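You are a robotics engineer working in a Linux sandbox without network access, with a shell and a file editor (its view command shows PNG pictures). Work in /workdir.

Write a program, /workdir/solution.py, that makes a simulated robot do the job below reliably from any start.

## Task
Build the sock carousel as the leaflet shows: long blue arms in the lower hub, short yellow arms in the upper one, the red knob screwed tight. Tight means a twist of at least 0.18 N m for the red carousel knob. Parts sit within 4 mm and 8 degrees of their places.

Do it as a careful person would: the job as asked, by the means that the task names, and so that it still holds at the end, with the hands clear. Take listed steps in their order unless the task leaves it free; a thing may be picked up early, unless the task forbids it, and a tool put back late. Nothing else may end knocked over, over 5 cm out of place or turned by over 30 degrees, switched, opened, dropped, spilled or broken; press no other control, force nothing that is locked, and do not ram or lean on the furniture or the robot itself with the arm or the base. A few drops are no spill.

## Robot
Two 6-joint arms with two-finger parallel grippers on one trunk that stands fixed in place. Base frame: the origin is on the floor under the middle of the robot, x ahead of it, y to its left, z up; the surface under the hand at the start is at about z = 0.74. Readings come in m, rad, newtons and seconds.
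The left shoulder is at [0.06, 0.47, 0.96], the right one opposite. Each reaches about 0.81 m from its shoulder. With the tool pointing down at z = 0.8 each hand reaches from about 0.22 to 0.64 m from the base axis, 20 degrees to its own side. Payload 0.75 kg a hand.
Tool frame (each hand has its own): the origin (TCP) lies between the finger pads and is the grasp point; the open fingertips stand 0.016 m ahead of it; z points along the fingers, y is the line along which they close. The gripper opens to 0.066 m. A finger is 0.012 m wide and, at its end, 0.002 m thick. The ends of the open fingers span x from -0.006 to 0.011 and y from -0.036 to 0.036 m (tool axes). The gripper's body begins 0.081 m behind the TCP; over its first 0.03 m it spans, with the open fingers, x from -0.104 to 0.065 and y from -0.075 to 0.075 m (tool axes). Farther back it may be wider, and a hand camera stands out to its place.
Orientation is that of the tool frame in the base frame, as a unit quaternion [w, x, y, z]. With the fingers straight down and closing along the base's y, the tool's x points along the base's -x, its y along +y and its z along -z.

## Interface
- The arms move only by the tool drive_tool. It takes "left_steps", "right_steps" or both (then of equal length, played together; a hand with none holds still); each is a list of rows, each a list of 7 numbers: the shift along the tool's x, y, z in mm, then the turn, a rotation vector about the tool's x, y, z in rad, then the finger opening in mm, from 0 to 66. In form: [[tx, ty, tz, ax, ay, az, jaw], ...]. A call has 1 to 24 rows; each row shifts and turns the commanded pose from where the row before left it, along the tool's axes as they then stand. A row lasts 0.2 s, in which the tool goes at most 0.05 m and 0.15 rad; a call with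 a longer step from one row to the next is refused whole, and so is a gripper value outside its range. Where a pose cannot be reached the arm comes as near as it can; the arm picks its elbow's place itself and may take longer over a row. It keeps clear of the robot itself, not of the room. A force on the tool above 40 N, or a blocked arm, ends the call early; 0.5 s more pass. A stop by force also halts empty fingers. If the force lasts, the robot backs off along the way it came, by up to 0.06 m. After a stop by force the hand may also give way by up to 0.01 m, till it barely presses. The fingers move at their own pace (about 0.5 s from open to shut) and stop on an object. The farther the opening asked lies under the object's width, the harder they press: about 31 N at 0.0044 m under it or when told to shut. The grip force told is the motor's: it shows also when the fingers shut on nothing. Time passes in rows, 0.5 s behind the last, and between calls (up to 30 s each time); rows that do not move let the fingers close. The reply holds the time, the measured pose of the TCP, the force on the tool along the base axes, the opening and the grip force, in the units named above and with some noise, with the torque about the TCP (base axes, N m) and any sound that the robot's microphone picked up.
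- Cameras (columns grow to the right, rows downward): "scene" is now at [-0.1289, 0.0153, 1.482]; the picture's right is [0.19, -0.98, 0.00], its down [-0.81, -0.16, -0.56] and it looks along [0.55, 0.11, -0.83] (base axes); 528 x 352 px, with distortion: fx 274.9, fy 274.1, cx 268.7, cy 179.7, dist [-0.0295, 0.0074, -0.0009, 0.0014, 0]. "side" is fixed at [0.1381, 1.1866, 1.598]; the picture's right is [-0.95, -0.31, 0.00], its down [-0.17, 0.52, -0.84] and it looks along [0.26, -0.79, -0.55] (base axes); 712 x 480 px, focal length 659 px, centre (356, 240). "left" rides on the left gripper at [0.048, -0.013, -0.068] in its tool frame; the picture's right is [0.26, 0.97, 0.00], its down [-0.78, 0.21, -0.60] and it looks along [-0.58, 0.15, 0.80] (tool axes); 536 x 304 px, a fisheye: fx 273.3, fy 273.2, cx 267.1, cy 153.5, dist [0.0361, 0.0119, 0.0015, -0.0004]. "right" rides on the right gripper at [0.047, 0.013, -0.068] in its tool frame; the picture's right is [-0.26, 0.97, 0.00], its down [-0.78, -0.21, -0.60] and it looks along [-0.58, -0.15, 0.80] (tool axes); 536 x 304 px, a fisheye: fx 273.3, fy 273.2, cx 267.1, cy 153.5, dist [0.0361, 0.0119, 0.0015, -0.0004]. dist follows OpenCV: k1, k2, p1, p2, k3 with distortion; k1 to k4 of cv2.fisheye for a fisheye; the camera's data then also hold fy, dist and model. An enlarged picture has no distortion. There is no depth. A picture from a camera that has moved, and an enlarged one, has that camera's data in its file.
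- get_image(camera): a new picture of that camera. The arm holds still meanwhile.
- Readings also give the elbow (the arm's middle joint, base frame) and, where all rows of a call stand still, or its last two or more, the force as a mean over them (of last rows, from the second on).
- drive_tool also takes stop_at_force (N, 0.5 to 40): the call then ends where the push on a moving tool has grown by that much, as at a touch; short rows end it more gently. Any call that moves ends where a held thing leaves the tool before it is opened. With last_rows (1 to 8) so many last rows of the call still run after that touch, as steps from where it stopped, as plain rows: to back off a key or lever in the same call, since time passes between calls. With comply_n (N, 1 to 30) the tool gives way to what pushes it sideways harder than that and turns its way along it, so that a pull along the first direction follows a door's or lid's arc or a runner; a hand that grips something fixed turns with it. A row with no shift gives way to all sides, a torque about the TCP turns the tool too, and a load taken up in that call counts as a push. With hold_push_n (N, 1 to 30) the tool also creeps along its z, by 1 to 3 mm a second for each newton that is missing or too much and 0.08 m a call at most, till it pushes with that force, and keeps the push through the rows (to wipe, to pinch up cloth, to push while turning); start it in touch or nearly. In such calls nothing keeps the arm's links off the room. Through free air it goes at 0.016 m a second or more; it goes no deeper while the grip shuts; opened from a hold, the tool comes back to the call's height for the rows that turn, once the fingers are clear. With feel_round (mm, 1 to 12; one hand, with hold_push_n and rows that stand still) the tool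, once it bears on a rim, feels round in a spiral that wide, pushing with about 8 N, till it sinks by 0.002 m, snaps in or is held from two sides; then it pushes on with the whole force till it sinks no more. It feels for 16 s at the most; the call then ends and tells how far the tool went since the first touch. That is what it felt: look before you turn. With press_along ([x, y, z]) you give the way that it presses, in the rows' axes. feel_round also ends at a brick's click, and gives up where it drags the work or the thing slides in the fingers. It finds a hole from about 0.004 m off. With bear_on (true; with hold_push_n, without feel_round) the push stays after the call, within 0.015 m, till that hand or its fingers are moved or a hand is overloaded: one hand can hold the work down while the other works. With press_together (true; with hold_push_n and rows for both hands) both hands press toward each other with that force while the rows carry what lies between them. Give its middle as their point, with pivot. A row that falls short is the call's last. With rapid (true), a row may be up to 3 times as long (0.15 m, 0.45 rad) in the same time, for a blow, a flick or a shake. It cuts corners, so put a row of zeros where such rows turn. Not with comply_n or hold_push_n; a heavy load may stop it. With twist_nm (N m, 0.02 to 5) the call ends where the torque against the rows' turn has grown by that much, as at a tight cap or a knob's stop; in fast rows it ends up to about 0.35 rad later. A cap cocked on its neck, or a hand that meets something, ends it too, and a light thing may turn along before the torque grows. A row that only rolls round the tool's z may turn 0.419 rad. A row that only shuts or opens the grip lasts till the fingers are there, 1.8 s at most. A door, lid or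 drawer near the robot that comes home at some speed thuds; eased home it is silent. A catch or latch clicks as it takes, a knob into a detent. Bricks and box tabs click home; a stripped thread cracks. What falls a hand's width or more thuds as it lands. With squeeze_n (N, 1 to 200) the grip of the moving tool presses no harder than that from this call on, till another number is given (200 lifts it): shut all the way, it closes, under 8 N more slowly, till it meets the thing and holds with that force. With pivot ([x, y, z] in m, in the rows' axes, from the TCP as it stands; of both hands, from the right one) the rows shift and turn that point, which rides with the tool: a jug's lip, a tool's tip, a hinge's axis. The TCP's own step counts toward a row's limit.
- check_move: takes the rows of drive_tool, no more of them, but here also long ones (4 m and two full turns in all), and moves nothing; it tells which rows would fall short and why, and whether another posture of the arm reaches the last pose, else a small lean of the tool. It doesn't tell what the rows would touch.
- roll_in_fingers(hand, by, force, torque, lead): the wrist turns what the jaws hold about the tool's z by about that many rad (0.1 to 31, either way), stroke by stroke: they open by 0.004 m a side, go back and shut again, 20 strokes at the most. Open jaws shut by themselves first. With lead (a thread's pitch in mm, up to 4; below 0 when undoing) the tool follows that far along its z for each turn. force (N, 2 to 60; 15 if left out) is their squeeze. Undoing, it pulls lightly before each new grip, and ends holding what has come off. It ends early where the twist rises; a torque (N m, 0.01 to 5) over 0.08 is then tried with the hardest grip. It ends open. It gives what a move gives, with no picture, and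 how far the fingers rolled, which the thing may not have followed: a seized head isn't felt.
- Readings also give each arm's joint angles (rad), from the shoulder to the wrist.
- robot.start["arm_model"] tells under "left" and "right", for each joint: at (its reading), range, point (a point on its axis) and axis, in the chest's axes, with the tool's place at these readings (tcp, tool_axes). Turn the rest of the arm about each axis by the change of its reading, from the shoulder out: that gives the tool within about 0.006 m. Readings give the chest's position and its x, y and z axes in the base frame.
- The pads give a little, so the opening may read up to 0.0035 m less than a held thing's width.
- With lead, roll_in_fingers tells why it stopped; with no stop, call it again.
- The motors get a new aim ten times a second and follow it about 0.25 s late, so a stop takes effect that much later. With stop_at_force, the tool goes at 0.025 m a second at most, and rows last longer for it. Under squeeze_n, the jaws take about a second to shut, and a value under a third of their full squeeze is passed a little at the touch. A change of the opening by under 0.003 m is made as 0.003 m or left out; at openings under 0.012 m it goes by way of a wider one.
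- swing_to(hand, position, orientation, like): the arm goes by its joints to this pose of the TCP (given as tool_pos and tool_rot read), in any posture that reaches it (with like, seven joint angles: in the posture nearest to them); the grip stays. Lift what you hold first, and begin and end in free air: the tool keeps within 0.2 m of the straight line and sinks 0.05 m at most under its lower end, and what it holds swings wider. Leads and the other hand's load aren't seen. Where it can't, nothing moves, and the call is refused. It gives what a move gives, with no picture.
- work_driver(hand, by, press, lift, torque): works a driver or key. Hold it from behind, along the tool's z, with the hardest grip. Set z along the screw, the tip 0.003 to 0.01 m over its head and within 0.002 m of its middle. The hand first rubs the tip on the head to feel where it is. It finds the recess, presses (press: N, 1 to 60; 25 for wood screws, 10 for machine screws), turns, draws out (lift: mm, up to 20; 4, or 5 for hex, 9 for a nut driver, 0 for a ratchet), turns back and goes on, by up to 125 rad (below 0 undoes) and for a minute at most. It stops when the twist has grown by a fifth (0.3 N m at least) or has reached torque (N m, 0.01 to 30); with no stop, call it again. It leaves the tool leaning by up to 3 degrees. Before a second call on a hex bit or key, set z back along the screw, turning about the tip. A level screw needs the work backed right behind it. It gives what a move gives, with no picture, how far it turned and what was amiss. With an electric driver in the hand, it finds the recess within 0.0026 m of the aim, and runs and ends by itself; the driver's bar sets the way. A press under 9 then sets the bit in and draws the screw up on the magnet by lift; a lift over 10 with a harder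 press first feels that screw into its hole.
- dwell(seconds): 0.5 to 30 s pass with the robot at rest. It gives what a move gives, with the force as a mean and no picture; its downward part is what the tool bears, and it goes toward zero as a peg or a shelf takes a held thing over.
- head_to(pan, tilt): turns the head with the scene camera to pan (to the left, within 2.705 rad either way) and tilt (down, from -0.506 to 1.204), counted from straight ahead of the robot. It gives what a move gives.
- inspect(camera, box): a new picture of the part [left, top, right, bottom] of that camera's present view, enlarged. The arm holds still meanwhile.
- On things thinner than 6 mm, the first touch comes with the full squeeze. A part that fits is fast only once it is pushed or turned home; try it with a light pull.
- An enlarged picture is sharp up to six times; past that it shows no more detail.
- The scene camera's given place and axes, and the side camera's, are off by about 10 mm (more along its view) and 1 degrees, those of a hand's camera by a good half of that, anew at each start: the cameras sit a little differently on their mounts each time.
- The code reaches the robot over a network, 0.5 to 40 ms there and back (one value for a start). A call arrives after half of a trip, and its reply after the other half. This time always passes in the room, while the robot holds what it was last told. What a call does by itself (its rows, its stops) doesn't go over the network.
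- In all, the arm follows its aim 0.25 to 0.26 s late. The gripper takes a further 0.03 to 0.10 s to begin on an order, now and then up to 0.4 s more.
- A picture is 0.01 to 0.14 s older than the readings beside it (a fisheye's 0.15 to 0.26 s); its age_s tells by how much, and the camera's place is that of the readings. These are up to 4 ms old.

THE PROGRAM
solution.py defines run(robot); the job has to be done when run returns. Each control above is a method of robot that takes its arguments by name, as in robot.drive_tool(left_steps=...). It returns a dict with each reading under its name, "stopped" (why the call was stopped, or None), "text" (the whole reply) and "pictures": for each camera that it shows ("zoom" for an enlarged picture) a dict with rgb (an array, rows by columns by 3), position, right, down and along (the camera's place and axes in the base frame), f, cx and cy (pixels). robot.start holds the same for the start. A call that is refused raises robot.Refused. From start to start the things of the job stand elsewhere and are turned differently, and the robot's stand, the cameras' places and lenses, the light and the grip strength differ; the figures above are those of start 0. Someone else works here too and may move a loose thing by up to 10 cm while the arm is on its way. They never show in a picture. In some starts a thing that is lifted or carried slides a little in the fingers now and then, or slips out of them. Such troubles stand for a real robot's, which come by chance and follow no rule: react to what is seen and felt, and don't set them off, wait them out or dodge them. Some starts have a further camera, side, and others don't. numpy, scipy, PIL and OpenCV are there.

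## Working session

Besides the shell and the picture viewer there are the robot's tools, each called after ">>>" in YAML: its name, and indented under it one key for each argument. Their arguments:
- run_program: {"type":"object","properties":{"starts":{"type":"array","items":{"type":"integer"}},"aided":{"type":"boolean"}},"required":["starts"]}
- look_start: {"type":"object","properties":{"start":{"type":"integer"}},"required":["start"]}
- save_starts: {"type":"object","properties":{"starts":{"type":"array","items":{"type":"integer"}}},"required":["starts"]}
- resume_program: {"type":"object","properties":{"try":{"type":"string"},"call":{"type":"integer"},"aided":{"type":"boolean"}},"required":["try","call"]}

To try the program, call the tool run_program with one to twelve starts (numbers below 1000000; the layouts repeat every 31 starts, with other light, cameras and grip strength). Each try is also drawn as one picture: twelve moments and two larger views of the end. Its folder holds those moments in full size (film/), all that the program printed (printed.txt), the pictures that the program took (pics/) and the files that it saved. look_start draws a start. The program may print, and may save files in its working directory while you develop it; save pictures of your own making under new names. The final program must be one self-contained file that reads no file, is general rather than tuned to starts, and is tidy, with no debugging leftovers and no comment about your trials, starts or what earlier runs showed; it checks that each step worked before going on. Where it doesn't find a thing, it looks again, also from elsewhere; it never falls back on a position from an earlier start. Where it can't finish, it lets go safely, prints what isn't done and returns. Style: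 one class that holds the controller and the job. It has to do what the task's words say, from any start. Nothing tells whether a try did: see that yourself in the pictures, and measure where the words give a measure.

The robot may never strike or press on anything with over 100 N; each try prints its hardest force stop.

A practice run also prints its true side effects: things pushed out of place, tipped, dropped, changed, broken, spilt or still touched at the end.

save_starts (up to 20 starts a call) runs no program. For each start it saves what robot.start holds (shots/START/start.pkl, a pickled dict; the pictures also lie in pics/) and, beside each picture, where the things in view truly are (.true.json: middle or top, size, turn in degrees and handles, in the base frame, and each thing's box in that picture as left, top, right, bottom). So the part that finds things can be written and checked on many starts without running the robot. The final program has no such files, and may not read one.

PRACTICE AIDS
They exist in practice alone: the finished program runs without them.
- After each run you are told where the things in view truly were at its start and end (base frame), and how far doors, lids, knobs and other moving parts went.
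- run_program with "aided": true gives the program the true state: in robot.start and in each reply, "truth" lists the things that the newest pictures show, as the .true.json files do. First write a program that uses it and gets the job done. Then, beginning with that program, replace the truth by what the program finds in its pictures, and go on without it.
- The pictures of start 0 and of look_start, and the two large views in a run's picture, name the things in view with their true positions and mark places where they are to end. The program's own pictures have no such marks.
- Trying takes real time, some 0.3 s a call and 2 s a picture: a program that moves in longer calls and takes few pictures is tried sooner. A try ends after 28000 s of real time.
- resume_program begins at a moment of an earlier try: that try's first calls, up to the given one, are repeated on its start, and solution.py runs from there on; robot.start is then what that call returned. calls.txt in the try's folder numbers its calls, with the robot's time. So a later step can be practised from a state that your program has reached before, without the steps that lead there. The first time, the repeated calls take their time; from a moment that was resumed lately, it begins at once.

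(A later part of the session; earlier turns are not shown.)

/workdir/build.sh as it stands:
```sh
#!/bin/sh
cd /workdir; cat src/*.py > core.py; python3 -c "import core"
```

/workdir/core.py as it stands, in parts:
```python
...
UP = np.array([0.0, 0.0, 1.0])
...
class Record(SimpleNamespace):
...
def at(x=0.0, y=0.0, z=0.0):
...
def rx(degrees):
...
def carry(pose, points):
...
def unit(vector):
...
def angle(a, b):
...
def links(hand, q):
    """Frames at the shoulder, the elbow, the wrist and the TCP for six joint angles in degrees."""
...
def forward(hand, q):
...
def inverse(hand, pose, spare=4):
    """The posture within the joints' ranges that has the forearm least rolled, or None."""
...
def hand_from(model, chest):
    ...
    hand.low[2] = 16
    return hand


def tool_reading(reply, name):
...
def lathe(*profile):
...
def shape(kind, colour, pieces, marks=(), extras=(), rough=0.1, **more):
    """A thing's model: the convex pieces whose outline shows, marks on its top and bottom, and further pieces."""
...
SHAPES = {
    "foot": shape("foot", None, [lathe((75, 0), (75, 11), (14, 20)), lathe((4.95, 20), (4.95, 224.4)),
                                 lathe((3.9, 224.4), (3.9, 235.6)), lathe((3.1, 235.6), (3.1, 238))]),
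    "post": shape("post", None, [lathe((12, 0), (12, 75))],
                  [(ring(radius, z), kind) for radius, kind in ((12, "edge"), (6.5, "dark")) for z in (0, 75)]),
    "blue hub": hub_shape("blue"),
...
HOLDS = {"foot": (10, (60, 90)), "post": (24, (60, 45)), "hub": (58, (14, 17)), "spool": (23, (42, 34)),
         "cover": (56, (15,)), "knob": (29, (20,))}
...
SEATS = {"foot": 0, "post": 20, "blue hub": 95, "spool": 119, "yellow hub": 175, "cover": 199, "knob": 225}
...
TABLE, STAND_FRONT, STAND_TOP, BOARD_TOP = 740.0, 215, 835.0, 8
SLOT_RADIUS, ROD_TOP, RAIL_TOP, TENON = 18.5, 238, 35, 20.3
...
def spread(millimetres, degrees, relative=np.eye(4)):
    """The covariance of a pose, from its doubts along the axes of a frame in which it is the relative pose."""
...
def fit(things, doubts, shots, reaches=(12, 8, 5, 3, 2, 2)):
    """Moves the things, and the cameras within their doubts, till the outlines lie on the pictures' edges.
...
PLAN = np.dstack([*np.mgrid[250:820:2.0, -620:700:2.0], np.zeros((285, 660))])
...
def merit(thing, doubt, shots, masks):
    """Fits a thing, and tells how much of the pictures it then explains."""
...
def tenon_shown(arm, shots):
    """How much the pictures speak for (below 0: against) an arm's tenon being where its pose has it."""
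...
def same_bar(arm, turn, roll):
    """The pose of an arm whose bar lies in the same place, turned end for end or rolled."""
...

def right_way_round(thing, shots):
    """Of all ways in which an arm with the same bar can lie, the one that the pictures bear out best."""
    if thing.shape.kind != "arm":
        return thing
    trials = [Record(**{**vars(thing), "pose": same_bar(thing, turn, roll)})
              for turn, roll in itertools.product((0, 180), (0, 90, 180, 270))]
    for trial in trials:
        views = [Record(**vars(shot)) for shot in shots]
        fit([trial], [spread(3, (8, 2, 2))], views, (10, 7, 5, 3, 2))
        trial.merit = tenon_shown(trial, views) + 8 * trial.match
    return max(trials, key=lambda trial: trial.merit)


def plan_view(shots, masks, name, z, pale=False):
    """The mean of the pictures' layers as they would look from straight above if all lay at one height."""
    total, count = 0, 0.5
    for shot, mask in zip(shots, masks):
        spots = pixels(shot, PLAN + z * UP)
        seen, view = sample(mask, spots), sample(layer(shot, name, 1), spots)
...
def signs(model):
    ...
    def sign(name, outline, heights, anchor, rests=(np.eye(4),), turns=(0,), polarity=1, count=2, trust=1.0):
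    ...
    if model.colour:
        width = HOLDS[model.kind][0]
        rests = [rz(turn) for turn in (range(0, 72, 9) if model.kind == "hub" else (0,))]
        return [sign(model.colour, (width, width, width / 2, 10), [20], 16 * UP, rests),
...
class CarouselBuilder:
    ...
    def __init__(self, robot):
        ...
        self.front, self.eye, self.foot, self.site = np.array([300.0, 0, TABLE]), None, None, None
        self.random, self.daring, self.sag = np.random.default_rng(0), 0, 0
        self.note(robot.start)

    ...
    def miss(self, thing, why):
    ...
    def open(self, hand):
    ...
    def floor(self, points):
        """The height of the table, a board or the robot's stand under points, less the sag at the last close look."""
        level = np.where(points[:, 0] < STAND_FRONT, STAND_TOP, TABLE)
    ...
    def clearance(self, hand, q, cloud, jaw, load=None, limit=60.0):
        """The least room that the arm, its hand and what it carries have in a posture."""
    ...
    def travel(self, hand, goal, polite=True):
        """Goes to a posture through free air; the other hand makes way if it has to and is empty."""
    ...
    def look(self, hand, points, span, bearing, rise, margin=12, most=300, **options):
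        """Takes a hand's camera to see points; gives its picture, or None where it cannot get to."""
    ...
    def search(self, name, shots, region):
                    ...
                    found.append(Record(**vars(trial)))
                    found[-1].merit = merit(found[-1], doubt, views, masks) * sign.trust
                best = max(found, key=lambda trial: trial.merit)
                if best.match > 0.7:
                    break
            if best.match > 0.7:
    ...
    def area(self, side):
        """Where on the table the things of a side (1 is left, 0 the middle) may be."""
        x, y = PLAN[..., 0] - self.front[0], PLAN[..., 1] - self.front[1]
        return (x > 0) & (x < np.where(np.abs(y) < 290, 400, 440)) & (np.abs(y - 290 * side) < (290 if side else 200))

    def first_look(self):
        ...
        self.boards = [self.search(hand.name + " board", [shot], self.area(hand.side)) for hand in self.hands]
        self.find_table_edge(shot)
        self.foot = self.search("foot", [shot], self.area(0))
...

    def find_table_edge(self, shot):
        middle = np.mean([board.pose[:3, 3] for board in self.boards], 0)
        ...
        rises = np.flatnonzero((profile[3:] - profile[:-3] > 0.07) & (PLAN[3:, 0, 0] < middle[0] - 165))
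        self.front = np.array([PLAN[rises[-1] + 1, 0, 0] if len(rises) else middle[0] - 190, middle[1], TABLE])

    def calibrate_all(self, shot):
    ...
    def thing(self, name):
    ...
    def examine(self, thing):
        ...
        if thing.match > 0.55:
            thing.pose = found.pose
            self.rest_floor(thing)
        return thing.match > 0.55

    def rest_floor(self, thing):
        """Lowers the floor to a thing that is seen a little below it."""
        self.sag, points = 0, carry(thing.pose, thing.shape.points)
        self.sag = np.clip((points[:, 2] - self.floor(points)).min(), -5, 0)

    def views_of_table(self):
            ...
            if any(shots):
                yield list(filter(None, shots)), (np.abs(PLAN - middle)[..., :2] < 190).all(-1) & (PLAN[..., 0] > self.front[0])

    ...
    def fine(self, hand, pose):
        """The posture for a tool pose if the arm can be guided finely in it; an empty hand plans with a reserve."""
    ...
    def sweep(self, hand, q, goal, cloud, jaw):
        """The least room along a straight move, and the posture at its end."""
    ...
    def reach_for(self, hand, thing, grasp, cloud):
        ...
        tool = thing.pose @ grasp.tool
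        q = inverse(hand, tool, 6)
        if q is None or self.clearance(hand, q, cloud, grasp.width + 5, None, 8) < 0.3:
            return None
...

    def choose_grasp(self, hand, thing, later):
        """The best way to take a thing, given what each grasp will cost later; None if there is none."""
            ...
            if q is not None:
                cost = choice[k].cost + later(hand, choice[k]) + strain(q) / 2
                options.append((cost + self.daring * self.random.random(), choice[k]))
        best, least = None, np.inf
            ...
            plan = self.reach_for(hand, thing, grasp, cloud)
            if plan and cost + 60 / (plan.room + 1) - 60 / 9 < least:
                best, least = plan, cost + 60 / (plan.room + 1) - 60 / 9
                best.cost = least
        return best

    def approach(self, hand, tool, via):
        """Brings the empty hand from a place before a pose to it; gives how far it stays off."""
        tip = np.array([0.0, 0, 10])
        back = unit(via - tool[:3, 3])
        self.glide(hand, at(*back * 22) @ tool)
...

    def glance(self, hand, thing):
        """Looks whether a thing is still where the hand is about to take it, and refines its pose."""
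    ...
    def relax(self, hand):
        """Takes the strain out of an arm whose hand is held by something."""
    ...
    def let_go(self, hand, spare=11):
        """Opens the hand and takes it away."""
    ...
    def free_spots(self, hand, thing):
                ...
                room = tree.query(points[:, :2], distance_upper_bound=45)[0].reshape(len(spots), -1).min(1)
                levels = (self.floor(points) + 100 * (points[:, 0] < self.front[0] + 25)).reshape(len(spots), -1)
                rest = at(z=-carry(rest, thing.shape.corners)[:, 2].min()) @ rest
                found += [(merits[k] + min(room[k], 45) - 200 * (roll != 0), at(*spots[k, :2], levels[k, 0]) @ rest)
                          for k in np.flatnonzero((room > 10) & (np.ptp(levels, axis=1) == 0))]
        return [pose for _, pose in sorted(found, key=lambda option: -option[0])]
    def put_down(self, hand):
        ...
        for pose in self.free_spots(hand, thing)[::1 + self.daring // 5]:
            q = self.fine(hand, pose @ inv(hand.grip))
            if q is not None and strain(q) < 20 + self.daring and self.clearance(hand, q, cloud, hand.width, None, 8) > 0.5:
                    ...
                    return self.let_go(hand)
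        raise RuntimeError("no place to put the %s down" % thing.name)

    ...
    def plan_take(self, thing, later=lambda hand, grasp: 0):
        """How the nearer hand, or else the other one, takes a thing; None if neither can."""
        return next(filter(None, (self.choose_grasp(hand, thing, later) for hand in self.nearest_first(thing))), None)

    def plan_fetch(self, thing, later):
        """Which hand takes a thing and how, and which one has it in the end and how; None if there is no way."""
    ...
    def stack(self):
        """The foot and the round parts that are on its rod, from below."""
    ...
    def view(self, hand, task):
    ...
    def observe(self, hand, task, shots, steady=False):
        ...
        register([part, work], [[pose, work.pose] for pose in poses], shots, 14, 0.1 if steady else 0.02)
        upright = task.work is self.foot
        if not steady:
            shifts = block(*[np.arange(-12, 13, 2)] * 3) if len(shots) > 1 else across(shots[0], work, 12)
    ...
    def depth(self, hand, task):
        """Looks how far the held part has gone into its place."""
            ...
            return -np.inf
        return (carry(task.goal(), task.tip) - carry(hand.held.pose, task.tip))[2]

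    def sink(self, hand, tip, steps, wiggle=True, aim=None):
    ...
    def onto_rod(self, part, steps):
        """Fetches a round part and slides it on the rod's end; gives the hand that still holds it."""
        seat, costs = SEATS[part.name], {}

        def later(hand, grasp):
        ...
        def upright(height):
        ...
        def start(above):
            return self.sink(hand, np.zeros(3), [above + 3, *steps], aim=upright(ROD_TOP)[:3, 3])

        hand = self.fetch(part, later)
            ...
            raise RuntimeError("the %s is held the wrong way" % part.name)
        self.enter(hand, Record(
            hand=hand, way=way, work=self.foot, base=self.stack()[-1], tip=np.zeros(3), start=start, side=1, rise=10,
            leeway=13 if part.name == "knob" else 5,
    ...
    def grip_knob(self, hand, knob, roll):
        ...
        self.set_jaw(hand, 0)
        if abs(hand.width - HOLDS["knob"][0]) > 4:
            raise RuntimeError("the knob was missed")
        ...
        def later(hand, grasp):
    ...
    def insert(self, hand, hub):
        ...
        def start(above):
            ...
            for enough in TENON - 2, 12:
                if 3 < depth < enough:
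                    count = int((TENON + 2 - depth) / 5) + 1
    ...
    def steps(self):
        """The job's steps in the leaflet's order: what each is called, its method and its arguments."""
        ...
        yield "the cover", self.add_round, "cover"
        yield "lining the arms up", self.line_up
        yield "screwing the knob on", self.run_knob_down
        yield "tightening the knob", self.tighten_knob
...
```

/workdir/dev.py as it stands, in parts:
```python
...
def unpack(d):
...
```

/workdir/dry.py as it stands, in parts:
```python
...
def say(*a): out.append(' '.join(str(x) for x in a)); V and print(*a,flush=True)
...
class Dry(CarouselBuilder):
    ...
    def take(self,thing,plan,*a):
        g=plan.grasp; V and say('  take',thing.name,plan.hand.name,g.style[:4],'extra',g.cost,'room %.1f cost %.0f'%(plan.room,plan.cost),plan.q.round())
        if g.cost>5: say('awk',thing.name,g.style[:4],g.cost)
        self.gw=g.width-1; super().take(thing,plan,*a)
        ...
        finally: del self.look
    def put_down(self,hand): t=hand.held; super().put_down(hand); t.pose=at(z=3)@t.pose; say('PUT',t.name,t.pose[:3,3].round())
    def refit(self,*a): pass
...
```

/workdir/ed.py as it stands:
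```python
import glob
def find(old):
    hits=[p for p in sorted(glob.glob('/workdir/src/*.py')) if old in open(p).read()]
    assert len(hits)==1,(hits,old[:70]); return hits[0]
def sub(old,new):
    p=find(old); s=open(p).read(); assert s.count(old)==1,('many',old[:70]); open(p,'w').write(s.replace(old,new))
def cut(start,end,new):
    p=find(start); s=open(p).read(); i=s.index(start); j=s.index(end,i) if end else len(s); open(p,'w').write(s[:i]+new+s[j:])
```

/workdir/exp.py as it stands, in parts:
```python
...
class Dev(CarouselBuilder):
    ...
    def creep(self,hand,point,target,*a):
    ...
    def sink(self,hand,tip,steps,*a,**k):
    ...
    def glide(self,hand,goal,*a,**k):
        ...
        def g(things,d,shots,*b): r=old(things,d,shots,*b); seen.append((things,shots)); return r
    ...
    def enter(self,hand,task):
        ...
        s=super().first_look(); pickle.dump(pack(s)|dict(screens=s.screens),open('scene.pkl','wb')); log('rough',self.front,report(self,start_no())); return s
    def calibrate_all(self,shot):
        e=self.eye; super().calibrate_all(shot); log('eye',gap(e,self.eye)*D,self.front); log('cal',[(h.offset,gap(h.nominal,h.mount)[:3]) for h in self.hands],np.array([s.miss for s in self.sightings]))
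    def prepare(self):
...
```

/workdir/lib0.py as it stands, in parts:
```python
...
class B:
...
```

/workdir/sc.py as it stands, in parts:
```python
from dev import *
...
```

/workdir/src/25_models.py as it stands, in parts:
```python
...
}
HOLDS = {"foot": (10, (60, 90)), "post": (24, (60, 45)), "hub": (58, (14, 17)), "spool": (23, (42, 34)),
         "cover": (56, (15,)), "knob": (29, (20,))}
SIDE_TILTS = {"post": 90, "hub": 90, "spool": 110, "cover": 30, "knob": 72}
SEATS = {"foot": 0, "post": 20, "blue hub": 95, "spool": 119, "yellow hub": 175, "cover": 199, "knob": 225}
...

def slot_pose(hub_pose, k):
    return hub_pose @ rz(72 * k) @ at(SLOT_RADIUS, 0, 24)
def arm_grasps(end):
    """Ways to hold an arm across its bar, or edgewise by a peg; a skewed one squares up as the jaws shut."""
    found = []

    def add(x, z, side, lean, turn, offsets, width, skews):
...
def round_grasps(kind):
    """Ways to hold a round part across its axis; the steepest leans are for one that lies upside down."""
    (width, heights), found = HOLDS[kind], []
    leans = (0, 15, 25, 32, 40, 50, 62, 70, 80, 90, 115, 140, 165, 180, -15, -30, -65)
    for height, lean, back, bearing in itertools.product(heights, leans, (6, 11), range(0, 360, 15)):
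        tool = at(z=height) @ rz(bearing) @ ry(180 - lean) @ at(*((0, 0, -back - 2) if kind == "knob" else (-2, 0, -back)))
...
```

```bash
cd /workdir && cat > e4.py <<'E'
from ed import *
# --- table edges
sub('''        self.front = np.array([PLAN[rises[-1] + 1, 0, 0] if len(rises) else middle[0] - 190, middle[1], TABLE])
''','''        edge = PLAN[rises[-1] + 1, 0, 0] if len(rises) else middle[0] - 190
        pale = PLAN[0, np.median(view[np.abs(PLAN[:, 0, 0] - edge - 210) < 190], 0) > -0.3, 1]
        self.front = np.array([edge, middle[1], TABLE])
        self.sides = np.clip(pale[[0, -1]] - middle[1], (-640, 540), (-540, 640)) + middle[1]
''')
sub('''        self.random, self.daring, self.sag = np.random.default_rng(0), 0, 0
''','''        self.sides = np.array([-580.0, 580])
        self.random, self.daring, self.sag = np.random.default_rng(0), 0, 0
''')
sub('''        return (x > 0) & (x < np.where(np.abs(y) < 290, 400, 440)) & (np.abs(y - 290 * side) < (290 if side else 200))
''','''        return self.on_table(PLAN, 0) & (x < np.where(np.abs(y) < 290, 400, 440)) & (y * side > 0 if side else np.abs(y) < 200)

    def on_table(self, points, margin):
        x, y = points[..., 0], points[..., 1]
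        return (x > self.front[0] + margin) & (y > self.sides[0] + 2 * margin) & (y < self.sides[1] - 2 * margin)
''')
sub("(np.abs(PLAN - middle)[..., :2] < 190).all(-1) & (PLAN[..., 0] > self.front[0])","(np.abs(PLAN - middle)[..., :2] < 190).all(-1) & self.on_table(PLAN, 0)")
sub("100 * (points[:, 0] < self.front[0] + 25)).reshape(len(spots), -1)","100 * ~self.on_table(points, 30)).reshape(len(spots), -1)")
sub("for k in np.flatnonzero((room > 10) & (np.ptp(levels, axis=1) == 0))]","for k in np.flatnonzero((room > 10) & (np.ptp(levels, axis=1) == 0) & (levels[:, 0] < STAND_TOP))]")
E
python3 e4.py; grep -n "front" src/*.py | grep -v "^src/60" ; grep -h "^PUT\|^ sink False.* of 15.0\|^ sink True.* of 15.0" runs/027*/log.txt | paste - - | cut -c1-100
```

```text
src/40_motion.py:10:        self.front, self.eye, self.foot, self.site = np.array([300.0, 0, TABLE]), None, None, None
src/40_motion.py:176:        return np.vstack([*clouds, LEAFLET_ROOM + self.front, self.arm_points(self.other(hand), other)])
src/70_handling.py:150:        spots = block(self.front[0] + np.arange(50, 330, 20), np.arange(-540, 541, 20), (0,))
src/70_handling.py:152:        merits = np.minimum(self.off_way(spots), 280) + np.minimum(spots[:, 0] - self.front[0], 110) / 2 - np.abs(reach - 400) / 4
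src/70_handling.py:249:        places = block(self.front[0] + np.array([70, 140]), (-150, -60, 60, 170), (930, 1040))
src/75_placing.py:312:        sites = np.vstack([here, block(self.front[0] + np.arange(60, 200, 7), np.arange(-240, 241, 8), (here[2],))])
src/75_placing.py:321:                 + 2 * np.maximum(self.front[0] + 80 - sites[:, 0], 0) + 1000 * (boards.min(0) < min(84, boards[0, 0] - 1)))
 sink True 14.4 of 15.0 extra calls 0	PUT spool [ 465. -520.  741.] tilt 1
 sink True 13.6 of 15.0 extra calls 0	 sink False 7.5 of 15.0 extra calls -1
PUT knob [466. 460. 744.] tilt 1	 sink False 13.3 of 15.0 extra calls 0
PUT spool [ 448. -540.  742.] tilt 1	 sink False 9.3 of 15.0 extra calls -1
PUT post [451. 540. 744.] tilt 0	 sink False 12.0 of 15.0 extra calls 0
PUT blue arm [389. 540. 768.] tilt 1	 sink False 8.9 of 15.0 extra calls 0
PUT blue arm [ 399. -489.  765.] tilt 0	 sink False 12.1 of 15.0 extra calls 0
PUT blue arm [ 399. -489.  764.] tilt 0	 sink False 14.6 of 15.0 extra calls 0
PUT knob [508. 420. 747.] tilt 1	 sink False 8.9 of 15.0 extra calls -1
PUT yellow arm [ 447. -495.  766.] tilt 0	 sink True 13.4 of 15.0 extra calls 0
PUT yellow arm [ 504. -520.  762.] tilt 0	 sink False 12.5 of 15.0 extra calls 0
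 sink False 7.7 of 15.0 extra calls -1	PUT yellow hub [ 467. -459.  751.] tilt 0
 sink False 12.7 of 15.0 extra calls 0	PUT yellow hub [ 464. -461.  740.] tilt 1
 sink False 12.0 of 15.0 extra calls 0	PUT yellow arm [ 443. -495.  762.] tilt 0
 sink True 15.0 of 15.0 extra calls 0	PUT yellow arm [ 500. -520.  760.] tilt 0
 sink False 9.4 of 15.0 extra calls -1	PUT yellow arm [ 500. -440.  765.] tilt 0
 sink False 10.7 of 15.0 extra calls 0	PUT knob [462. 521. 743.] tilt 1
 sink False 13.6 of 15.0 extra calls 0	PUT blue arm [456. 343. 754.] tilt 89
 sink False 12.5 of 15.0 extra calls 0	PUT yellow arm [ 443. -497.  763.] tilt 1
 sink False 9.8 of 15.0 extra calls -1	PUT knob [464. 480. 751.] tilt 1
 sink True 13.0 of 15.0 extra calls 0	PUT blue arm [517. 549. 762.] tilt 1
 sink False 7.4 of 15.0 extra calls -2	PUT yellow arm [ 444. -496.  768.] tilt 1
 sink True 15.6 of 15.0 extra calls 0	PUT blue arm [518. 540. 764.] tilt 1
 sink False 13.2 of 15.0 extra calls 0	PUT knob [462. 400. 748.] tilt 1
 sink False 13.7 of 15.0 extra calls 0	PUT spool [ 446. -381.  740.] tilt 1
 sink True 16.2 of 15.0 extra calls 0	PUT knob [465. 441. 745.] tilt 0
 sink True 14.3 of 15.0 extra calls 0	 sink False 13.0 of 15.0 extra calls 0
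PUT blue arm [479. 331. 772.] tilt 0	
```

```bash
cd /workdir && cat > e4.py <<'E'
from ed import *
cut('''        edge = PLAN[rises[-1] + 1''','''
    def calibrate_all''','''        self.front = np.array([PLAN[rises[-1] + 1, 0, 0] if len(rises) else middle[0] - 190, middle[1], TABLE])
        profile = np.median(view[np.abs(PLAN[:, 0, 0] - self.front[0] - 210) < 190], 0)
        dark = PLAN[0, profile < -0.3, 1] - middle[1]
        self.sides = middle[1] + np.array([dark[dark < -540].max(initial=-620), dark[dark > 540].min(initial=620)])
''')
sub("def find_table_edge(","def find_table_edges(")
import re,glob
for p in glob.glob('src/*.py'):
    s=open(p).read(); open(p,'w').write(s.replace('self.find_table_edge(','self.find_table_edges('))
# --- put down
cut('''            q = self.fine(hand, pose @ inv(hand.grip))''','''        raise RuntimeError("no place to put''','''            q = self.fine(hand, at(z=4) @ pose @ inv(hand.grip))
            if q is not None and strain(q) < 20 + self.daring and self.clearance(hand, q, cloud, hand.width, None, 8) > 0.5:
                room, above = self.sweep(hand, q, at(z=46) @ forward(hand, q), cloud, min(66, hand.width + 11))
                if room > 2:
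                    self.travel(hand, above)
                    self.glide(hand, at(z=8) @ forward(hand, q))
                    if self.sink(hand, thing.shape.middle, [5, 4, 3, 3, 3, 3, 4], False):
                        break
                    self.relax(hand)
                    return self.let_go(hand)
''')
# --- floor under a thing when planning
sub('''            thing.pose = found.pose
            self.rest_floor(thing)
        return thing.match > 0.55

    def rest_floor(self, thing):
        """Lowers the floor to a thing that is seen a little below it."""
        self.sag, points = 0, carry(thing.pose, thing.shape.points)
        self.sag = np.clip((points[:, 2] - self.floor(points)).min(), -5, 0)
''','''            thing.pose = found.pose
        return thing.match > 0.55
''')
sub('''        """How the nearer hand, or else the other one, takes a thing; None if neither can."""
''','''        """How the nearer hand, or else the other one, takes a thing; None if neither can."""
        points = carry(thing.pose, thing.shape.points)
        self.sag = np.clip(self.sag + (points[:, 2] - self.floor(points)).min(), -5, 0)
''')
sub("less the sag at the last close look.","less the sag of the thing to be taken.")
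# --- tight grasps
cut('''        q = inverse(hand, tool, 6)
        if q is None or self.clearance(hand, q, cloud, grasp.width + 5, None, 8) < 0.3:''','''    def choose_grasp''','''        q, least = inverse(hand, tool, 6), max(0.3 - self.daring / 7, -2)
        if q is None or self.clearance(hand, q, cloud, grasp.width + 5, None, 8) < least:
            return None
        own = carry(thing.pose, thing.shape.points)
        both = np.vstack([cloud, own])
        for jaw in sorted({min(66, grasp.width + spare) for spare in (20, 13, 9)}, reverse=True):
            room = min(self.clearance(hand, q, cloud, gape, None, 8) for gape in (jaw, grasp.width + 5, grasp.width))
            if room < least or self.clearance(hand, q, own, jaw, None, 8) < 0.5:
                continue
            if self.sweep(hand, q, at(z=45) @ tool, cloud, grasp.width)[0] < least:
                return None
            for back in at(z=42) @ tool, tool @ at(z=-50), at(z=35) @ tool @ at(z=-30), tool @ at(z=-75):
                way, above = self.sweep(hand, q, back, both, jaw)
                if way > least and self.clearance(hand, above, both, jaw, None, 8) > 6:
                    cost = 60 / (max(room, 0) + 1) - 60 / 9 - 20 * min(room, 0) + 25 * (jaw < min(66, grasp.width + 13))
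                    return Record(hand=hand, grasp=grasp, room=room, jaw=jaw, above=above, q=q, cost=cost)
        return None

''')
sub('''            if plan and cost + 60 / (plan.room + 1) - 60 / 9 < least:
                best, least = plan, cost + 60 / (plan.room + 1) - 60 / 9
                best.cost = least
''','''            if plan and cost + plan.cost < least:
                plan.cost += cost
                best, least = plan, plan.cost
''')
sub("later(hand, choice[k]) + strain(q) / 2\n","later(hand, choice[k]) + strain(q) / 2 + max(48 - q[2], 0)\n")
# --- approach with a stretched arm
cut('''        tip = np.array([0.0, 0, 10])
        back = unit(via''','''    def glance''','''        tip, back = np.array([0.0, 0, 10]), unit(via - tool[:3, 3])
        self.glide(hand, at(*back * 22) @ tool)

        def error(rest):
            return worth_mending(hand, carry(tool, tip) + back * rest - carry(hand.pose, tip))

        for rest in 17, 8, 0:
            for again in range(2 if rest else 4):
                if not again or norm(error(rest)) > 1.5:
                    self.creep(hand, tip, carry(hand.pose, tip) + error(rest - bool(again)))
            if norm(error(rest)) > 6:
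                break
        return norm(error(0))

''')
sub('''def slot_pose(hub_pose, k):''','''def worth_mending(hand, error):
    """An error of place without the part along a stretched arm, which only wide swings of its joints would mend."""
    along, spare = unit(links(hand, hand.q)[2][:3, 3] - hand.shoulder), np.clip((50 - hand.q[2]) / 5, 0, 3.5)
    return error - along * np.clip(error @ along, -spare, spare)


def slot_pose(hub_pose, k):''')
E
python3 e4.py && ./build.sh && cat > t23.py <<'E'
from t16 import *
import glob
for d in sorted(glob.glob('runs/02[247]_start*')):
    try: b=load(d[5:],'0'); s=pickle.load(open(d+'/scene.pkl','rb'))
    except Exception as e: continue
    shot=unpack(s); shot.pose=b.eye; shot.screens=s['screens']; b.find_table_edges(shot)
    ys=np.concatenate([carry(t.pose,t.shape.middle)[1:2] for t in b.things])
    print(d,b.front.round(),b.sides.round(),np.ptp(b.sides).round(),'parts',ys.min().round(),ys.max().round())
E
python3 t23.py
```

```text
runs/022_start0 [306.  59. 740.] [-534.  662.] 1196.0 parts -392.0 494.0
runs/022_start18 [358.  49. 740.] [-530.  664.] 1194.0 parts -327.0 446.0
runs/022_start2 [304.  19. 740.] [-574.  618.] 1192.0 parts -363.0 456.0
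runs/022_start20 [348.  64. 740.] [-524.  668.] 1192.0 parts -319.0 518.0
runs/022_start25 [354.  66. 740.] [-522.  668.] 1190.0 parts -341.0 512.0
runs/022_start5 [354.  74. 740.] [-524.  678.] 1202.0 parts -345.0 517.0
runs/024_start32 [358.  69. 740.] [-524.  668.] 1192.0 parts -385.0 533.0
runs/024_start34 [356.  85. 740.] [-522.  668.] 1190.0 parts -349.0 524.0
runs/024_start37 [358.  14. 740.] [-582.  614.] 1196.0 parts -406.0 455.0
runs/024_start39 [344.  64. 740.] [-520.  668.] 1188.0 parts -348.0 526.0
runs/024_start40 [352.  65. 740.] [-522.  668.] 1190.0 parts -317.0 506.0
runs/024_start41 [350. -30. 740.] [-616.  572.] 1188.0 parts -414.0 422.0
runs/027_start22 [356. -37. 740.] [-657.  574.] 1231.0 parts -449.0 482.0
runs/027_start24 [300.  21. 740.] [-568.  630.] 1198.0 parts -590.0 438.0
runs/027_start49 [358.  48. 740.] [-528.  662.] 1190.0 parts -327.0 498.0
runs/027_start65 [354.  85. 740.] [-522.  670.] 1192.0 parts -350.0 524.0
runs/027_start66 [352.  60. 740.] [-536.  662.] 1198.0 parts -402.0 538.0
runs/027_start67 [356.  72. 740.] [-522.  676.] 1198.0 parts -346.0 517.0
runs/027_start69 [352.  60. 740.] [-526.  664.] 1190.0 parts -352.0 518.0
runs/027_start72 [350. -33. 740.] [-618.  572.] 1190.0 parts -418.0 421.0
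runs/027_start75 [296. 109. 740.] [-474.  729.] 1203.0 parts -278.0 564.0
```

```bash
cd /workdir && cat t19.py dev.py t10.py; grep "^fine\|^rough" runs/027_start24/log.txt runs/027_start75/log.txt | cut -c1-700
```

```text
"replay surveys"
from t16 import *
import resource,glob,re
def truth(run):
    return from_truth(tru.things(int(run.split('start')[1])%31))
def replay(run):
    b=load(run,0); T=truth(run); out=[]; t0=time.process_time()
    for t in b.things: t.fitted=t.name=='foot'
    for h in b.hands:
        D=pickle.load(open(f'/workdir/runs/{run}/survey_{h.name}.pkl','rb')); shots=[unpack(d) for d in D]
        for s,d in zip(shots,D): s.screens=d['screens']
        CarouselBuilder.search=CarouselBuilder.search; b.__class__=CarouselBuilder; b.interpret(h,shots)
        pairs=[]
        for t in b.loose(h):
            c=carry(t.pose,t.shape.middle); U=[u for u in T if u.name==t.name]
            u=min(U,key=lambda u:norm(np.array(u.truth['centre'])*1000-c),default=None)
            if u and norm(c-np.array(u.truth['centre'])*1000)<25: pairs.append((t,u,c-np.array(u.truth['centre'])*1000))
            elif t.match<.7 or t.name!='knob' or t.pose[2,2]<.9: out.append('%s? %s m%.2f tilt %.0f'%(t.name,c.round(),t.match,angle(t.pose[:3,2],UP)))
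        d=np.median([p[2] for p in pairs],0)
        for t,u,e in pairs:
            dy=wrap(heading(t.pose[:3,0])-u.truth['yaw'])*(t.shape.kind=='arm'); dt=angle(t.pose[:3,2],UP)-u.truth['tilt']
            if norm(e-d)>3.5 or abs(dy)>8 or abs(dt)>8 or t.match<.65: out.append('%s %s e%.0f dy%.0f dt%.0f m%.2f'%(t.name,u.truth['centre'],norm(e-d),dy,dt,t.match))
    print(run,'%.0fs %dMB'%(time.process_time()-t0,resource.getrusage(0).ru_maxrss//1024),'; '.join(out),flush=True)
    pickle.dump((b,0),open(f'runs/{run}/cp_new.pkl','wb'))
for r in sys.argv[1:]: replay(r)
"dev wrapper: logging, picture saving"
import sys,time,pickle,os,traceback; sys.path.insert(0,'/workdir')
from core import *
import core
np.set_printoptions(precision=2,suppress=True,linewidth=170)
_f=None
def log(*a):
    global _f
    if _f is None: _f=open('log.txt','a')
    print(*a,file=_f,flush=True)
class Spy:
    def __init__(s,robot): s._r=robot; s.start=robot.start; s.Refused=robot.Refused; s.n=0; s.truth={}; s.real=0; s.t0=time.time(); s.keep(robot.start); s.last_pic=None
    def keep(s,r):
        if r.get('truth') : s.last_truth=r['truth']
    def __getattr__(s,name):
        f=getattr(s._r,name)
        def call(**k):
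            t=time.time(); s.n+=1
            try: r=f(**k)
            except Exception as e: log(' refused',name,str(e)[:150]); raise
            s.real+=time.time()-t; s.keep(r)
            if name=='inspect': s.last_pic=r['pictures']['zoom']
            if r.get('stopped'): log('STOP',name,r['stopped'])
            txt=[l for l in r['text'].split('\n') if not l.startswith(('time','left_','right_','chest','head pan','zoom','truth')) and 'joints allow' not in l]
            if txt and name!='inspect' and name!='get_image': log('TEXT',s.n,name,' | '.join(txt)[:400])
            return r
        return call
def draw(things,shot,im=None,col=(0,255,0)):
    if im is None: im=shot.rgb[...,::-1].astype(np.uint8).copy()
    for t in things:
        e=outline(t,shot,[o for o in things if o is not t],4)
        for u in pixels(shot,carry(t.pose,e.points)): cv2.circle(im,tuple(np.round(u).astype(int)),0,col,-1)
    return im
def pack(shot): return dict(rgb=shot.rgb.astype(np.uint8),f=shot.f,centre=shot.centre,pose=shot.pose,hand=getattr(getattr(shot,'hand',None),'name',None),read=getattr(shot,'read',None))
def unpack(d):
    s=shot_from(dict(rgb=d['rgb'],f=d['f'],cx=d['centre'][0]+.5,cy=d['centre'][1]+.5),d['pose']); s.name=d['hand']; s.read=d['read']; return s
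NAMES={'carousel foot':'foot','white carousel post':'post','blue hub':'blue hub','yellow hub':'yellow hub','long blue peg arm':'blue arm','short yellow peg arm':'yellow arm','white flanged spool':'spool','teal hub cover':'cover'}
def from_truth(ts):
    out=[]
    for t in ts:
        if t['name'] not in NAMES: continue
        n=NAMES[t['name']]; S=SHAPES[n]
        out.append(Record(name=n,shape=S,truth=t,pose=at(*np.array(t['centre'])*1000)@rz(t['yaw'])@(rx(t['tilt']) if t['tilt']>45 else np.eye(4))@at(*-S.middle)))
    return out
from sc import *
ORDER=['foot','blue hub','yellow hub','cover','knob','post','spool']+['blue arm']*5+['yellow arm']*5
def report(b,s,rough=True):
    T=from_truth(tru.things(s%31)); out=[]
    d=np.mean([np.array(next(u for u in T if u.name==t.name).truth['centre'])*1000-carry(t.pose,t.shape.middle) for t in b.things if t.name in('foot','blue hub','yellow hub')],0)*rough
    for t in b.things:
        c=carry(t.pose,t.shape.middle)+d; U=[u for u in T if u.name==t.name]
        if not U: out.append('%s m%.2f'%(t.name,t.match)); continue
        u=min(U,key=lambda u:norm(np.array(u.truth['centre'])*1000-c)); e=norm(np.array(u.truth['centre'])*1000-c)
        dy=wrap(heading(t.pose[:3,0])-u.truth['yaw']) if t.shape.kind=='arm' else 0; dt=angle(t.pose[:3,2],UP)-u.truth['tilt']
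        if e>(14 if rough else 4) or abs(dy)>8 or abs(dt)>(20 if rough else 5) or t.match<.6: out.append('%s e%.0f dy%.0f dt%.0f m%.2f'%(t.name,e,dy,dt,t.match))
    return '; '.join(out)
if __name__=='__main__':
  for s in map(int,sys.argv[1:]):
    class R: start=tru.start(s)
    b=CarouselBuilder(R); sh=scene(s); t0=time.time(); everywhere=(np.abs(PLAN[...,1]-50)<560)&(PLAN[...,0]>290)&(PLAN[...,0]<770)
    for n,side in(('left board',1),('right board',-1)): b.boards.append(b.search(n,[sh],(PLAN[...,1]*side>100)&(PLAN[...,1]*side<480)&(PLAN[...,0]<650)))
    for n in ORDER: b.things.append(b.search(n,[sh],everywhere))
    print(s,'%.0fs'%(time.time()-t0),np.array([x.match for x in b.boards]),report(b,s))
    cv2.imwrite(f'v/d{s}.png',draw(b.things+b.boards,sh))
runs/027_start24/log.txt:rough [310.   -15.87 740.  ] knob m0.96
runs/027_start24/log.txt:fine foot e8 dy0 dt0 m0.74; blue hub e9 dy0 dt0 m0.77; knob m0.86; post e13 dy0 dt0 m0.89; blue arm e11 dy1 dt0 m0.91; blue arm e13 dy1 dt0 m0.93; blue arm e10 dy1 dt2 m0.88; blue arm e8 dy1 dt6 m0.84; blue arm e11 dy1 dt-1 m0.98; yellow hub e8 dy0 dt1 m0.99; cover e8 dy0 dt0 m0.83; spool e8 dy0 dt0 m0.87; yellow arm e10 dy1 dt2 m0.87; yellow arm e9 dy1 dt0 m0.94; yellow arm e10 dy1 dt0 m0.95; yellow arm e10 dy1 dt0 m0.89; yellow arm e236 dy-5 dt92 m0.96 [0.89 0.92]
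runs/027_start75/log.txt:rough [306.   109.53 740.  ] knob m0.75
runs/027_start75/log.txt:fine foot e15 dy0 dt0 m0.76; blue hub e11 dy0 dt0 m0.78; knob m0.88; post e25 dy0 dt1 m0.82; blue arm e12 dy-0 dt4 m0.91; blue arm e15 dy-0 dt10 m0.85; blue arm e13 dy-0 dt1 m0.93; blue arm e11 dy-0 dt1 m0.90; blue arm e11 dy0 dt0 m0.91; yellow hub e10 dy0 dt1 m0.99; cover e10 dy0 dt1 m0.83; spool e11 dy0 dt1 m0.89; yellow arm e9 dy0 dt1 m0.89; yellow arm e9 dy0 dt1 m0.92; yellow arm e8 dy1 dt1 m0.91; yellow arm e9 dy0 dt3 m0.92; yellow arm e10 dy0 dt1 m0.94 [0.85 0.89]
```

```bash
cd /workdir && cat > t16.py <<'E'
from exp import *
core.print=print
def load(run,k):
    b,_=pickle.load(open(f'runs/{run}/cp_{k}.pkl','rb'))
    for t in b.things+b.boards+b.lost: t.shape=SHAPES[t.name]
    if not hasattr(b,'sides'):
        s=pickle.load(open(f'runs/{run}/scene.pkl','rb')); shot=unpack(s); shot.pose=b.eye; shot.screens=s['screens']; b.find_table_edges(shot)
    return b
E
cat > e4.py <<'E'
from ed import *
cut('''def right_way_round(thing, shots):''','''def plan_view''','''def right_way_round(thing, shots):
    """Of all ways in which a thing can fill about the same room, the one that the pictures bear out best."""
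    kind, middle = thing.shape.kind, at(*thing.shape.middle)
    if kind == "arm":
        poses = [same_bar(thing, turn, roll) for turn, roll in itertools.product((0, 180), (0, 90, 180, 270))]
    elif kind in ("knob", "cover"):
        poses = [thing.pose, thing.pose @ middle @ rx(180) @ inv(middle)]
    else:
        return thing
    trials = [Record(**{**vars(thing), "pose": pose}) for pose in poses]
    for trial in trials:
        views = [Record(**vars(shot)) for shot in shots]
        fit([trial], [spread(3, (8, 2, 2) if kind == "arm" else 4)], views, (10, 7, 5, 3, 2))
        trial.merit = tenon_shown(trial, views) + 8 * trial.match if kind == "arm" else trial.match
    return max(trials, key=lambda trial: trial.merit)


''')
E
python3 e4.py && ./build.sh && cat > t24.py <<'E'
from t16 import *
import glob
old=core.right_way_round
def rw(thing,shots):
    r=old(thing,shots)
    if thing.shape.kind in('knob','cover'):
        m=at(*thing.shape.middle); o=Record(**{**vars(r),'pose':r.pose@m@rx(180)@inv(m)}); fit([o],[spread(3,4)],[Record(**vars(s)) for s in shots],(10,7,5,3,2))
        print('  ',thing.name,'was %.2f tilt %.0f'%(thing.match,angle(thing.pose[:3,2],UP)),'now %.2f tilt %.0f'%(r.match,angle(r.pose[:3,2],UP)),'other %.2f'%o.match,end='')
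    return r
core.right_way_round=rw
for run in sys.argv[1:]:
    b=load(run,0); b.__class__=CarouselBuilder; print(run,end='')
    for h,n in zip(b.hands,('knob','cover')):
        D=pickle.load(open(f'/workdir/runs/{run}/survey_{h.name}.pkl','rb')); shots=[unpack(d) for d in D]
        for s,d in zip(shots,D): s.screens=d['screens']
        t=b.thing(n); b.things.remove(t); f=b.search(n,shots,b.area(h.side)); b.things.append(t)
    print()
E
export OMP_NUM_THREADS=1; python3 t19.py 027_start24 & python3 t24.py $(cd runs; ls -d 027* 024*) ; wait; grep "examine.*knob" runs/027_start75/log.txt
```

```text
024_start32   knob was 0.88 tilt 0 now 0.88 tilt 1 other 0.63   cover was 0.93 tilt 0 now 0.93 tilt 0 other 0.92
024_start34   knob was 0.96 tilt 0 now 0.96 tilt 1 other 0.58   cover was 0.92 tilt 0 now 0.92 tilt 0 other 0.91
027_start24 34s 326MB post [0.351, 0.435, 0.777] e4 dy-0 dt0 m0.78; blue arm [0.579, 0.405, 0.767] e5 dy1 dt0 m0.93; yellow arm? [ 599. -571.  778.] m0.92 tilt 92; cover [0.435, -0.374, 0.761] e4 dy0 dt180 m0.78
 examine 28 knob 0.65 [402.7 234.  735.7] hd -0 tilt 0
 examine 252 knob 0.70 [465.  442.2 745.5] hd 0 tilt 0
 examine 283 knob 0.55 [494.2 156.5 740.7] hd -0 tilt 2
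 examine 284 knob 0.86 [483.9 143.6 752.8] hd 112 tilt 86
 examine 286 knob 0.99 [483.7 143.5 754. ] hd 50 tilt 90Traceback (most recent call last):
  File "/workdir/t24.py", line 12, in <module>
    b=load(run,0); b.__class__=CarouselBuilder; print(run,end='')
  File "/workdir/t16.py", line 4, in load
    b,_=pickle.load(open(f'runs/{run}/cp_{k}.pkl','rb'))
                    ~~~~^^^^^^^^^^^^^^^^^^^^^^^^^^^^^^^
FileNotFoundError: [Errno 2] No such file or directory: 'runs/024_start35/cp_0.pkl'
```

```bash
cd /workdir/runs/027_start24 && ls *survey.jpg && python3 ../../mont.py 2 750 $(ls *survey.jpg | tail -2)
```

```text
018_survey.jpg
019_survey.jpg
020_survey.jpg
021_survey.jpg
022_survey.jpg
023_survey.jpg
```

View /workdir/v/a.png

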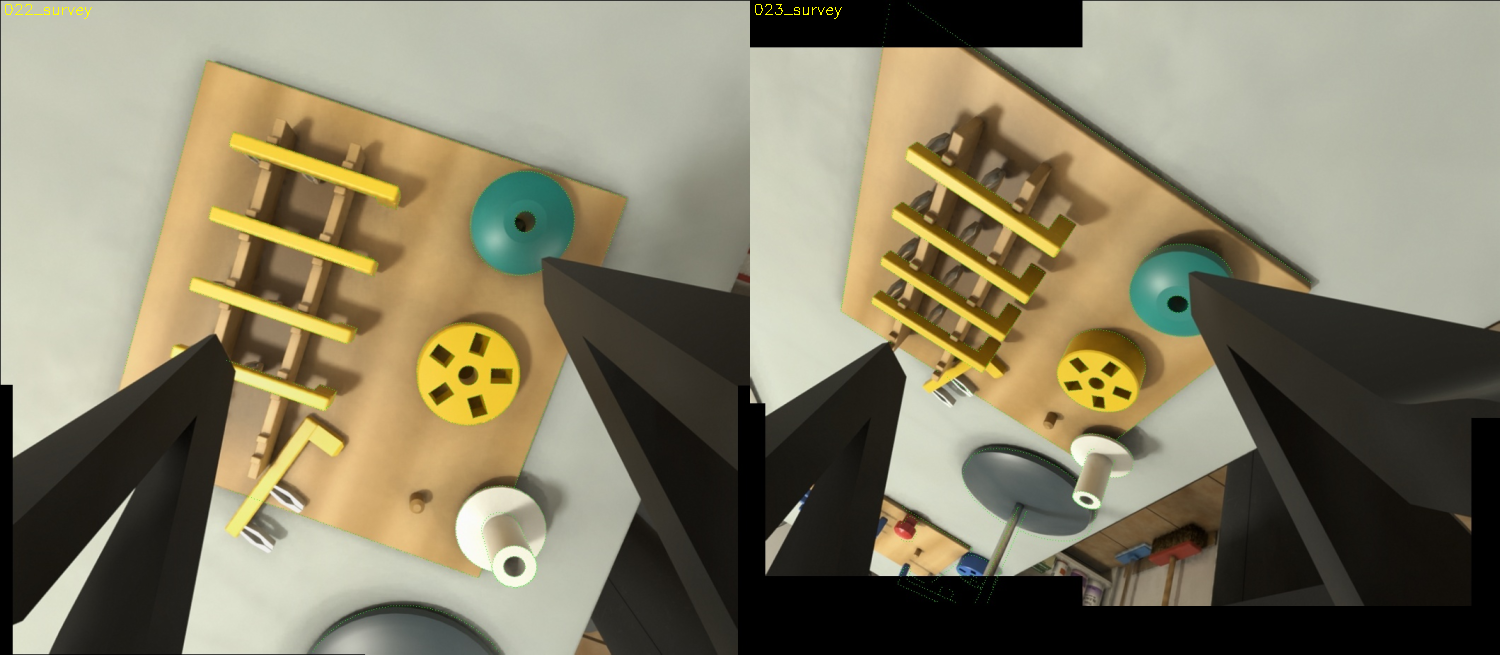

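```bash
cd /workdir && cat > e4.py <<'E'
from ed import *
sub('elif kind in ("knob", "cover"):','elif kind == "knob":')
sub('''                    found[-1].merit = merit(found[-1], doubt, views, masks) * sign.trust
''','''                    found[-1].merit = merit(found[-1], doubt, views, masks) * sign.trust
                    if not self.on_table(carry(found[-1].pose, model.middle), 5):
                        found[-1].merit, found[-1].match = -np.inf, 0
''')
sub("return self.on_table(PLAN, 0) & (x <","return self.on_table(PLAN, 10) & (x <")
sub(".all(-1) & self.on_table(PLAN, 0)",".all(-1) & self.on_table(PLAN, 10)")
E
python3 e4.py && ./build.sh; export OMP_NUM_THREADS=1; python3 t19.py 027_start24 & python3 t24.py $(cd runs; ls -d 027* ) 024_start41 | cut -c1-75; wait
```

```text
027_start22   knob was 0.89 tilt 0 now 0.88 tilt 1 other 0.48   cover was 0
027_start24   knob was 0.87 tilt 0 now 0.87 tilt 1 other 0.64   cover was 0
027_start49   knob was 0.90 tilt 1 now 0.88 tilt 2 other 0.59   cover was 0
027_start65   knob was 0.62 tilt 0 now 0.61 tilt 1 other 0.30   cover was 0
027_start66   knob was 0.99 tilt 1 now 0.99 tilt 1 other 0.63   cover was 0
027_start67   knob was 1.00 tilt 1 now 1.00 tilt 1 other 0.66   cover was 0
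027_start69   knob was 0.88 tilt 0 now 0.88 tilt 1 other 0.44   cover was 0
027_start72   knob was 0.94 tilt 1 now 0.94 tilt 1 other 0.60   cover was 0
027_start75   knob was 0.98 tilt 180 now 0.99 tilt 179 other 0.55   cover w
024_start41   knob was 1.00 tilt 0 now 0.99 tilt 1 other 0.56   cover was 0
027_start24 33s 325MB post [0.351, 0.435, 0.777] e4 dy-0 dt0 m0.78; blue arm [0.579, 0.405, 0.767] e5 dy1 dt0 m0.93
```

```bash
cd /workdir && cat > e4.py <<'E'
from ed import *
cut('HOLDS = {','SIDE_TILTS','''HOLDS = {"foot": {60: 10, 90: 10}, "post": {60: 24, 45: 24}, "hub": {14: 58, 17: 58}, "spool": {42: 23, 34: 23},
         "cover": {15: 56}, "knob": {20: 29, 7: 19}}
''')
sub('''    (width, heights), found = HOLDS[kind], []
''','''    found = []
''')
sub("    for height, lean, back, bearing in itertools.product(heights, leans, (6, 11), range(0, 360, 15)):",
    "    for (height, width), lean, back, bearing in itertools.product(HOLDS[kind].items(), leans, (6, 11), range(0, 360, 15)):")
sub("        width = HOLDS[model.kind][0]\n","        width = max(HOLDS[model.kind].values())\n")
sub('abs(hand.width - HOLDS["knob"][0]) > 4','abs(hand.width - HOLDS["knob"][20]) > 4')
# --- knob on the cover
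sub("        upright = task.work is self.foot\n",'        upright = task.work.shape.kind != "hub"\n')
cut('''        self.enter(hand, Record(
            hand=hand, way=way, work=self.foot''','''        return hand

    def add_round''','''        base = self.stack()[-1]
        task = Record(
            hand=hand, way=way, work=base if knob else self.foot, base=base, tip=np.zeros(3), start=start, side=1,
            rise=10, leeway=13 if knob else 5, goal=lambda: upright(ROD_TOP), place=lambda: upright(seat),
            points=lambda: carry(self.foot.pose, lathe((28, ROD_TOP - 35), (25, ROD_TOP + 50))))
        self.enter(hand, task)
''')
sub("        seat, costs = SEATS[part.name], {}\n",'        seat, costs, knob = SEATS[part.name], {}, part.name == "knob"\n')
sub('''            return self.sink(hand, np.zeros(3), [above + 3, *steps], aim=upright(ROD_TOP)[:3, 3])
''','''            return (self.sink(hand, np.zeros(3), [above + 3, *steps], aim=upright(ROD_TOP)[:3, 3])
                    and (not knob or self.depth(hand, task) > 1.5))
''')
sub('''        return (carry(task.goal(), task.tip) - carry(hand.held.pose, task.tip))[2]
''','''        miss = carry(task.goal(), task.tip) - carry(hand.held.pose, task.tip)
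        return miss[2] if norm(miss[:2]) < 7 else -np.inf
''')
sub("                if 3 < depth < enough:","                if 1 < depth < enough:")
# --- order of the last steps
sub('''        yield "lining the arms up", self.line_up
''','''        yield "setting the knob on the rod", self.set_knob
        yield "lining the arms up", self.line_up
''')
E
python3 e4.py && ./build.sh; export OMP_NUM_THREADS=1; (python3 t19.py 027_start75; python3 dry.py 027_start75 ) & python3 dry.py 027_start69:7 027_start72:0; wait
```

```text
027_start75 35s 356MB knob? [405. 231. 751.] m0.94 tilt 179; blue arm [0.568, 0.345, 0.768] e4 dy-0 dt10 m0.85
027_start75 3s 138MB [] swings 15 site [512. 121.] [377.  56.] edge 81 [521, 614]; PRINT Setback: no place to put the spool down. ['make_room', 'put_down']; PRINT Setback: no place to put the spool down. ['recover', 'empty_hands', 'put_down']; PRINT Setback: no place to put the spool down. ['recover', 'empty_hands', 'put_down']; PRINT Setback: no place to put the spool down. ['recover', 'empty_hands', 'put_down']; FAILED at 1 too many setbacks
027_start69 150s 149MB [22, 52, 3, 4, 7, 18, 20, 5, 10, 4, 5, 0, 0, 0] swings 220 turnb-54; HO blue arm; PRINT Setback: the blue arm cannot be taken. ['add_arm', 'fetch', 'pick_up']; turnb-132; awk blue arm (85, 4.7, 0, 0) 20.0; HO yellow arm; HO yellow arm; turny-69; HO yellow arm; HO yellow arm
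027_start72 8s 186MB [] swings 16 site [532. -51.] [ 431. -104.] edge 81 [683, 521]; PRINT Setback: no place to put the yellow arm down. ['make_room', 'put_down']; PRINT Setback: no place to put the yellow arm down. ['recover', 'empty_hands', 'put_down']; PRINT Setback: no place to put the yellow arm down. ['recover', 'empty_hands', 'put_down']; PRINT Setback: no place to put the yellow arm down. ['recover', 'empty_hands', 'put_down']; FAILED at 1 too many setbacks
```

```bash
cd /workdir && python3 - <<'E'
s=open('dry.py').read()
s=s.replace("    def put_down(self,hand): t=hand.held; super().put_down(hand); t.pose=at(z=3)@t.pose;","    def sink(self,h,tip,steps,*a,**k): return super().sink(h,tip,steps,*a,**k) if len(steps)!=7 or steps[0]!=5 else super().sink(h,tip,[12],*a,**k) and False\n    def put_down(self,hand): t=hand.held; super().put_down(hand);")
s=s.replace("say('awk',thing.name,g.style[:4],g.cost)","say('awk',thing.name,g.style[:3],g.cost)")
open('dry.py','w').write(s)
E
export OMP_NUM_THREADS=1; python3 dry.py 027_start75 & python3 dry.py 027_start72:0; wait
```

```text
027_start72 185s 172MB [13, 8, 3, 3, 13, 19, 3, 15, 25, 6, 13, 6, 6, 6, 7, 20, 12, 4, 0, 0, 0] swings 299 site [532. -51.] [ 431. -104.] edge 81 [683, 521]; PUT yellow arm [ 428. -526.  744.]; HO blue arm; HO blue arm; turnb-105; HO blue arm; HO blue arm; turny156; HO yellow arm; turny-24
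027_start75 325s 140MB [13, 5, 13, 13, 5, 8, 5, 4, 17, 4, 8, 16, 7, 5, 5, 7, 8] swings 264 site [512. 121.] [377.  56.] edge 81 [521, 614]; PUT spool [ 446. -380.  740.]; HO yellow arm; turny-34; awk yellow arm (38, 4.7, 15) 35.0; turny-72; awk yellow arm (38, 4.7, 15) 20.0; turny-164; HO knob; PRINT Setback: the knob cannot be handed over. ['set_knob', 'onto_rod', 'fetch', 'hand_over', 'meeting']; PUT knob [466. 460. 776.]; HO knob; PRINT Setback: the knob cannot be handed over. ['set_knob', 'onto_rod', 'fetch', 'hand_over', 'meeting']; PUT knob [466. 480. 776.]; HO knob; PRINT Setback: the knob cannot be handed over. ['set_knob', 'onto_rod', 'fetch', 'hand_over', 'meeting']; PUT knob [466. 480. 776.]; HO knob; PRINT Setback: the knob cannot be handed over. ['set_knob', 'onto_rod', 'fetch', 'hand_over', 'meeting']; FAILED at 18 too many setbacks
```

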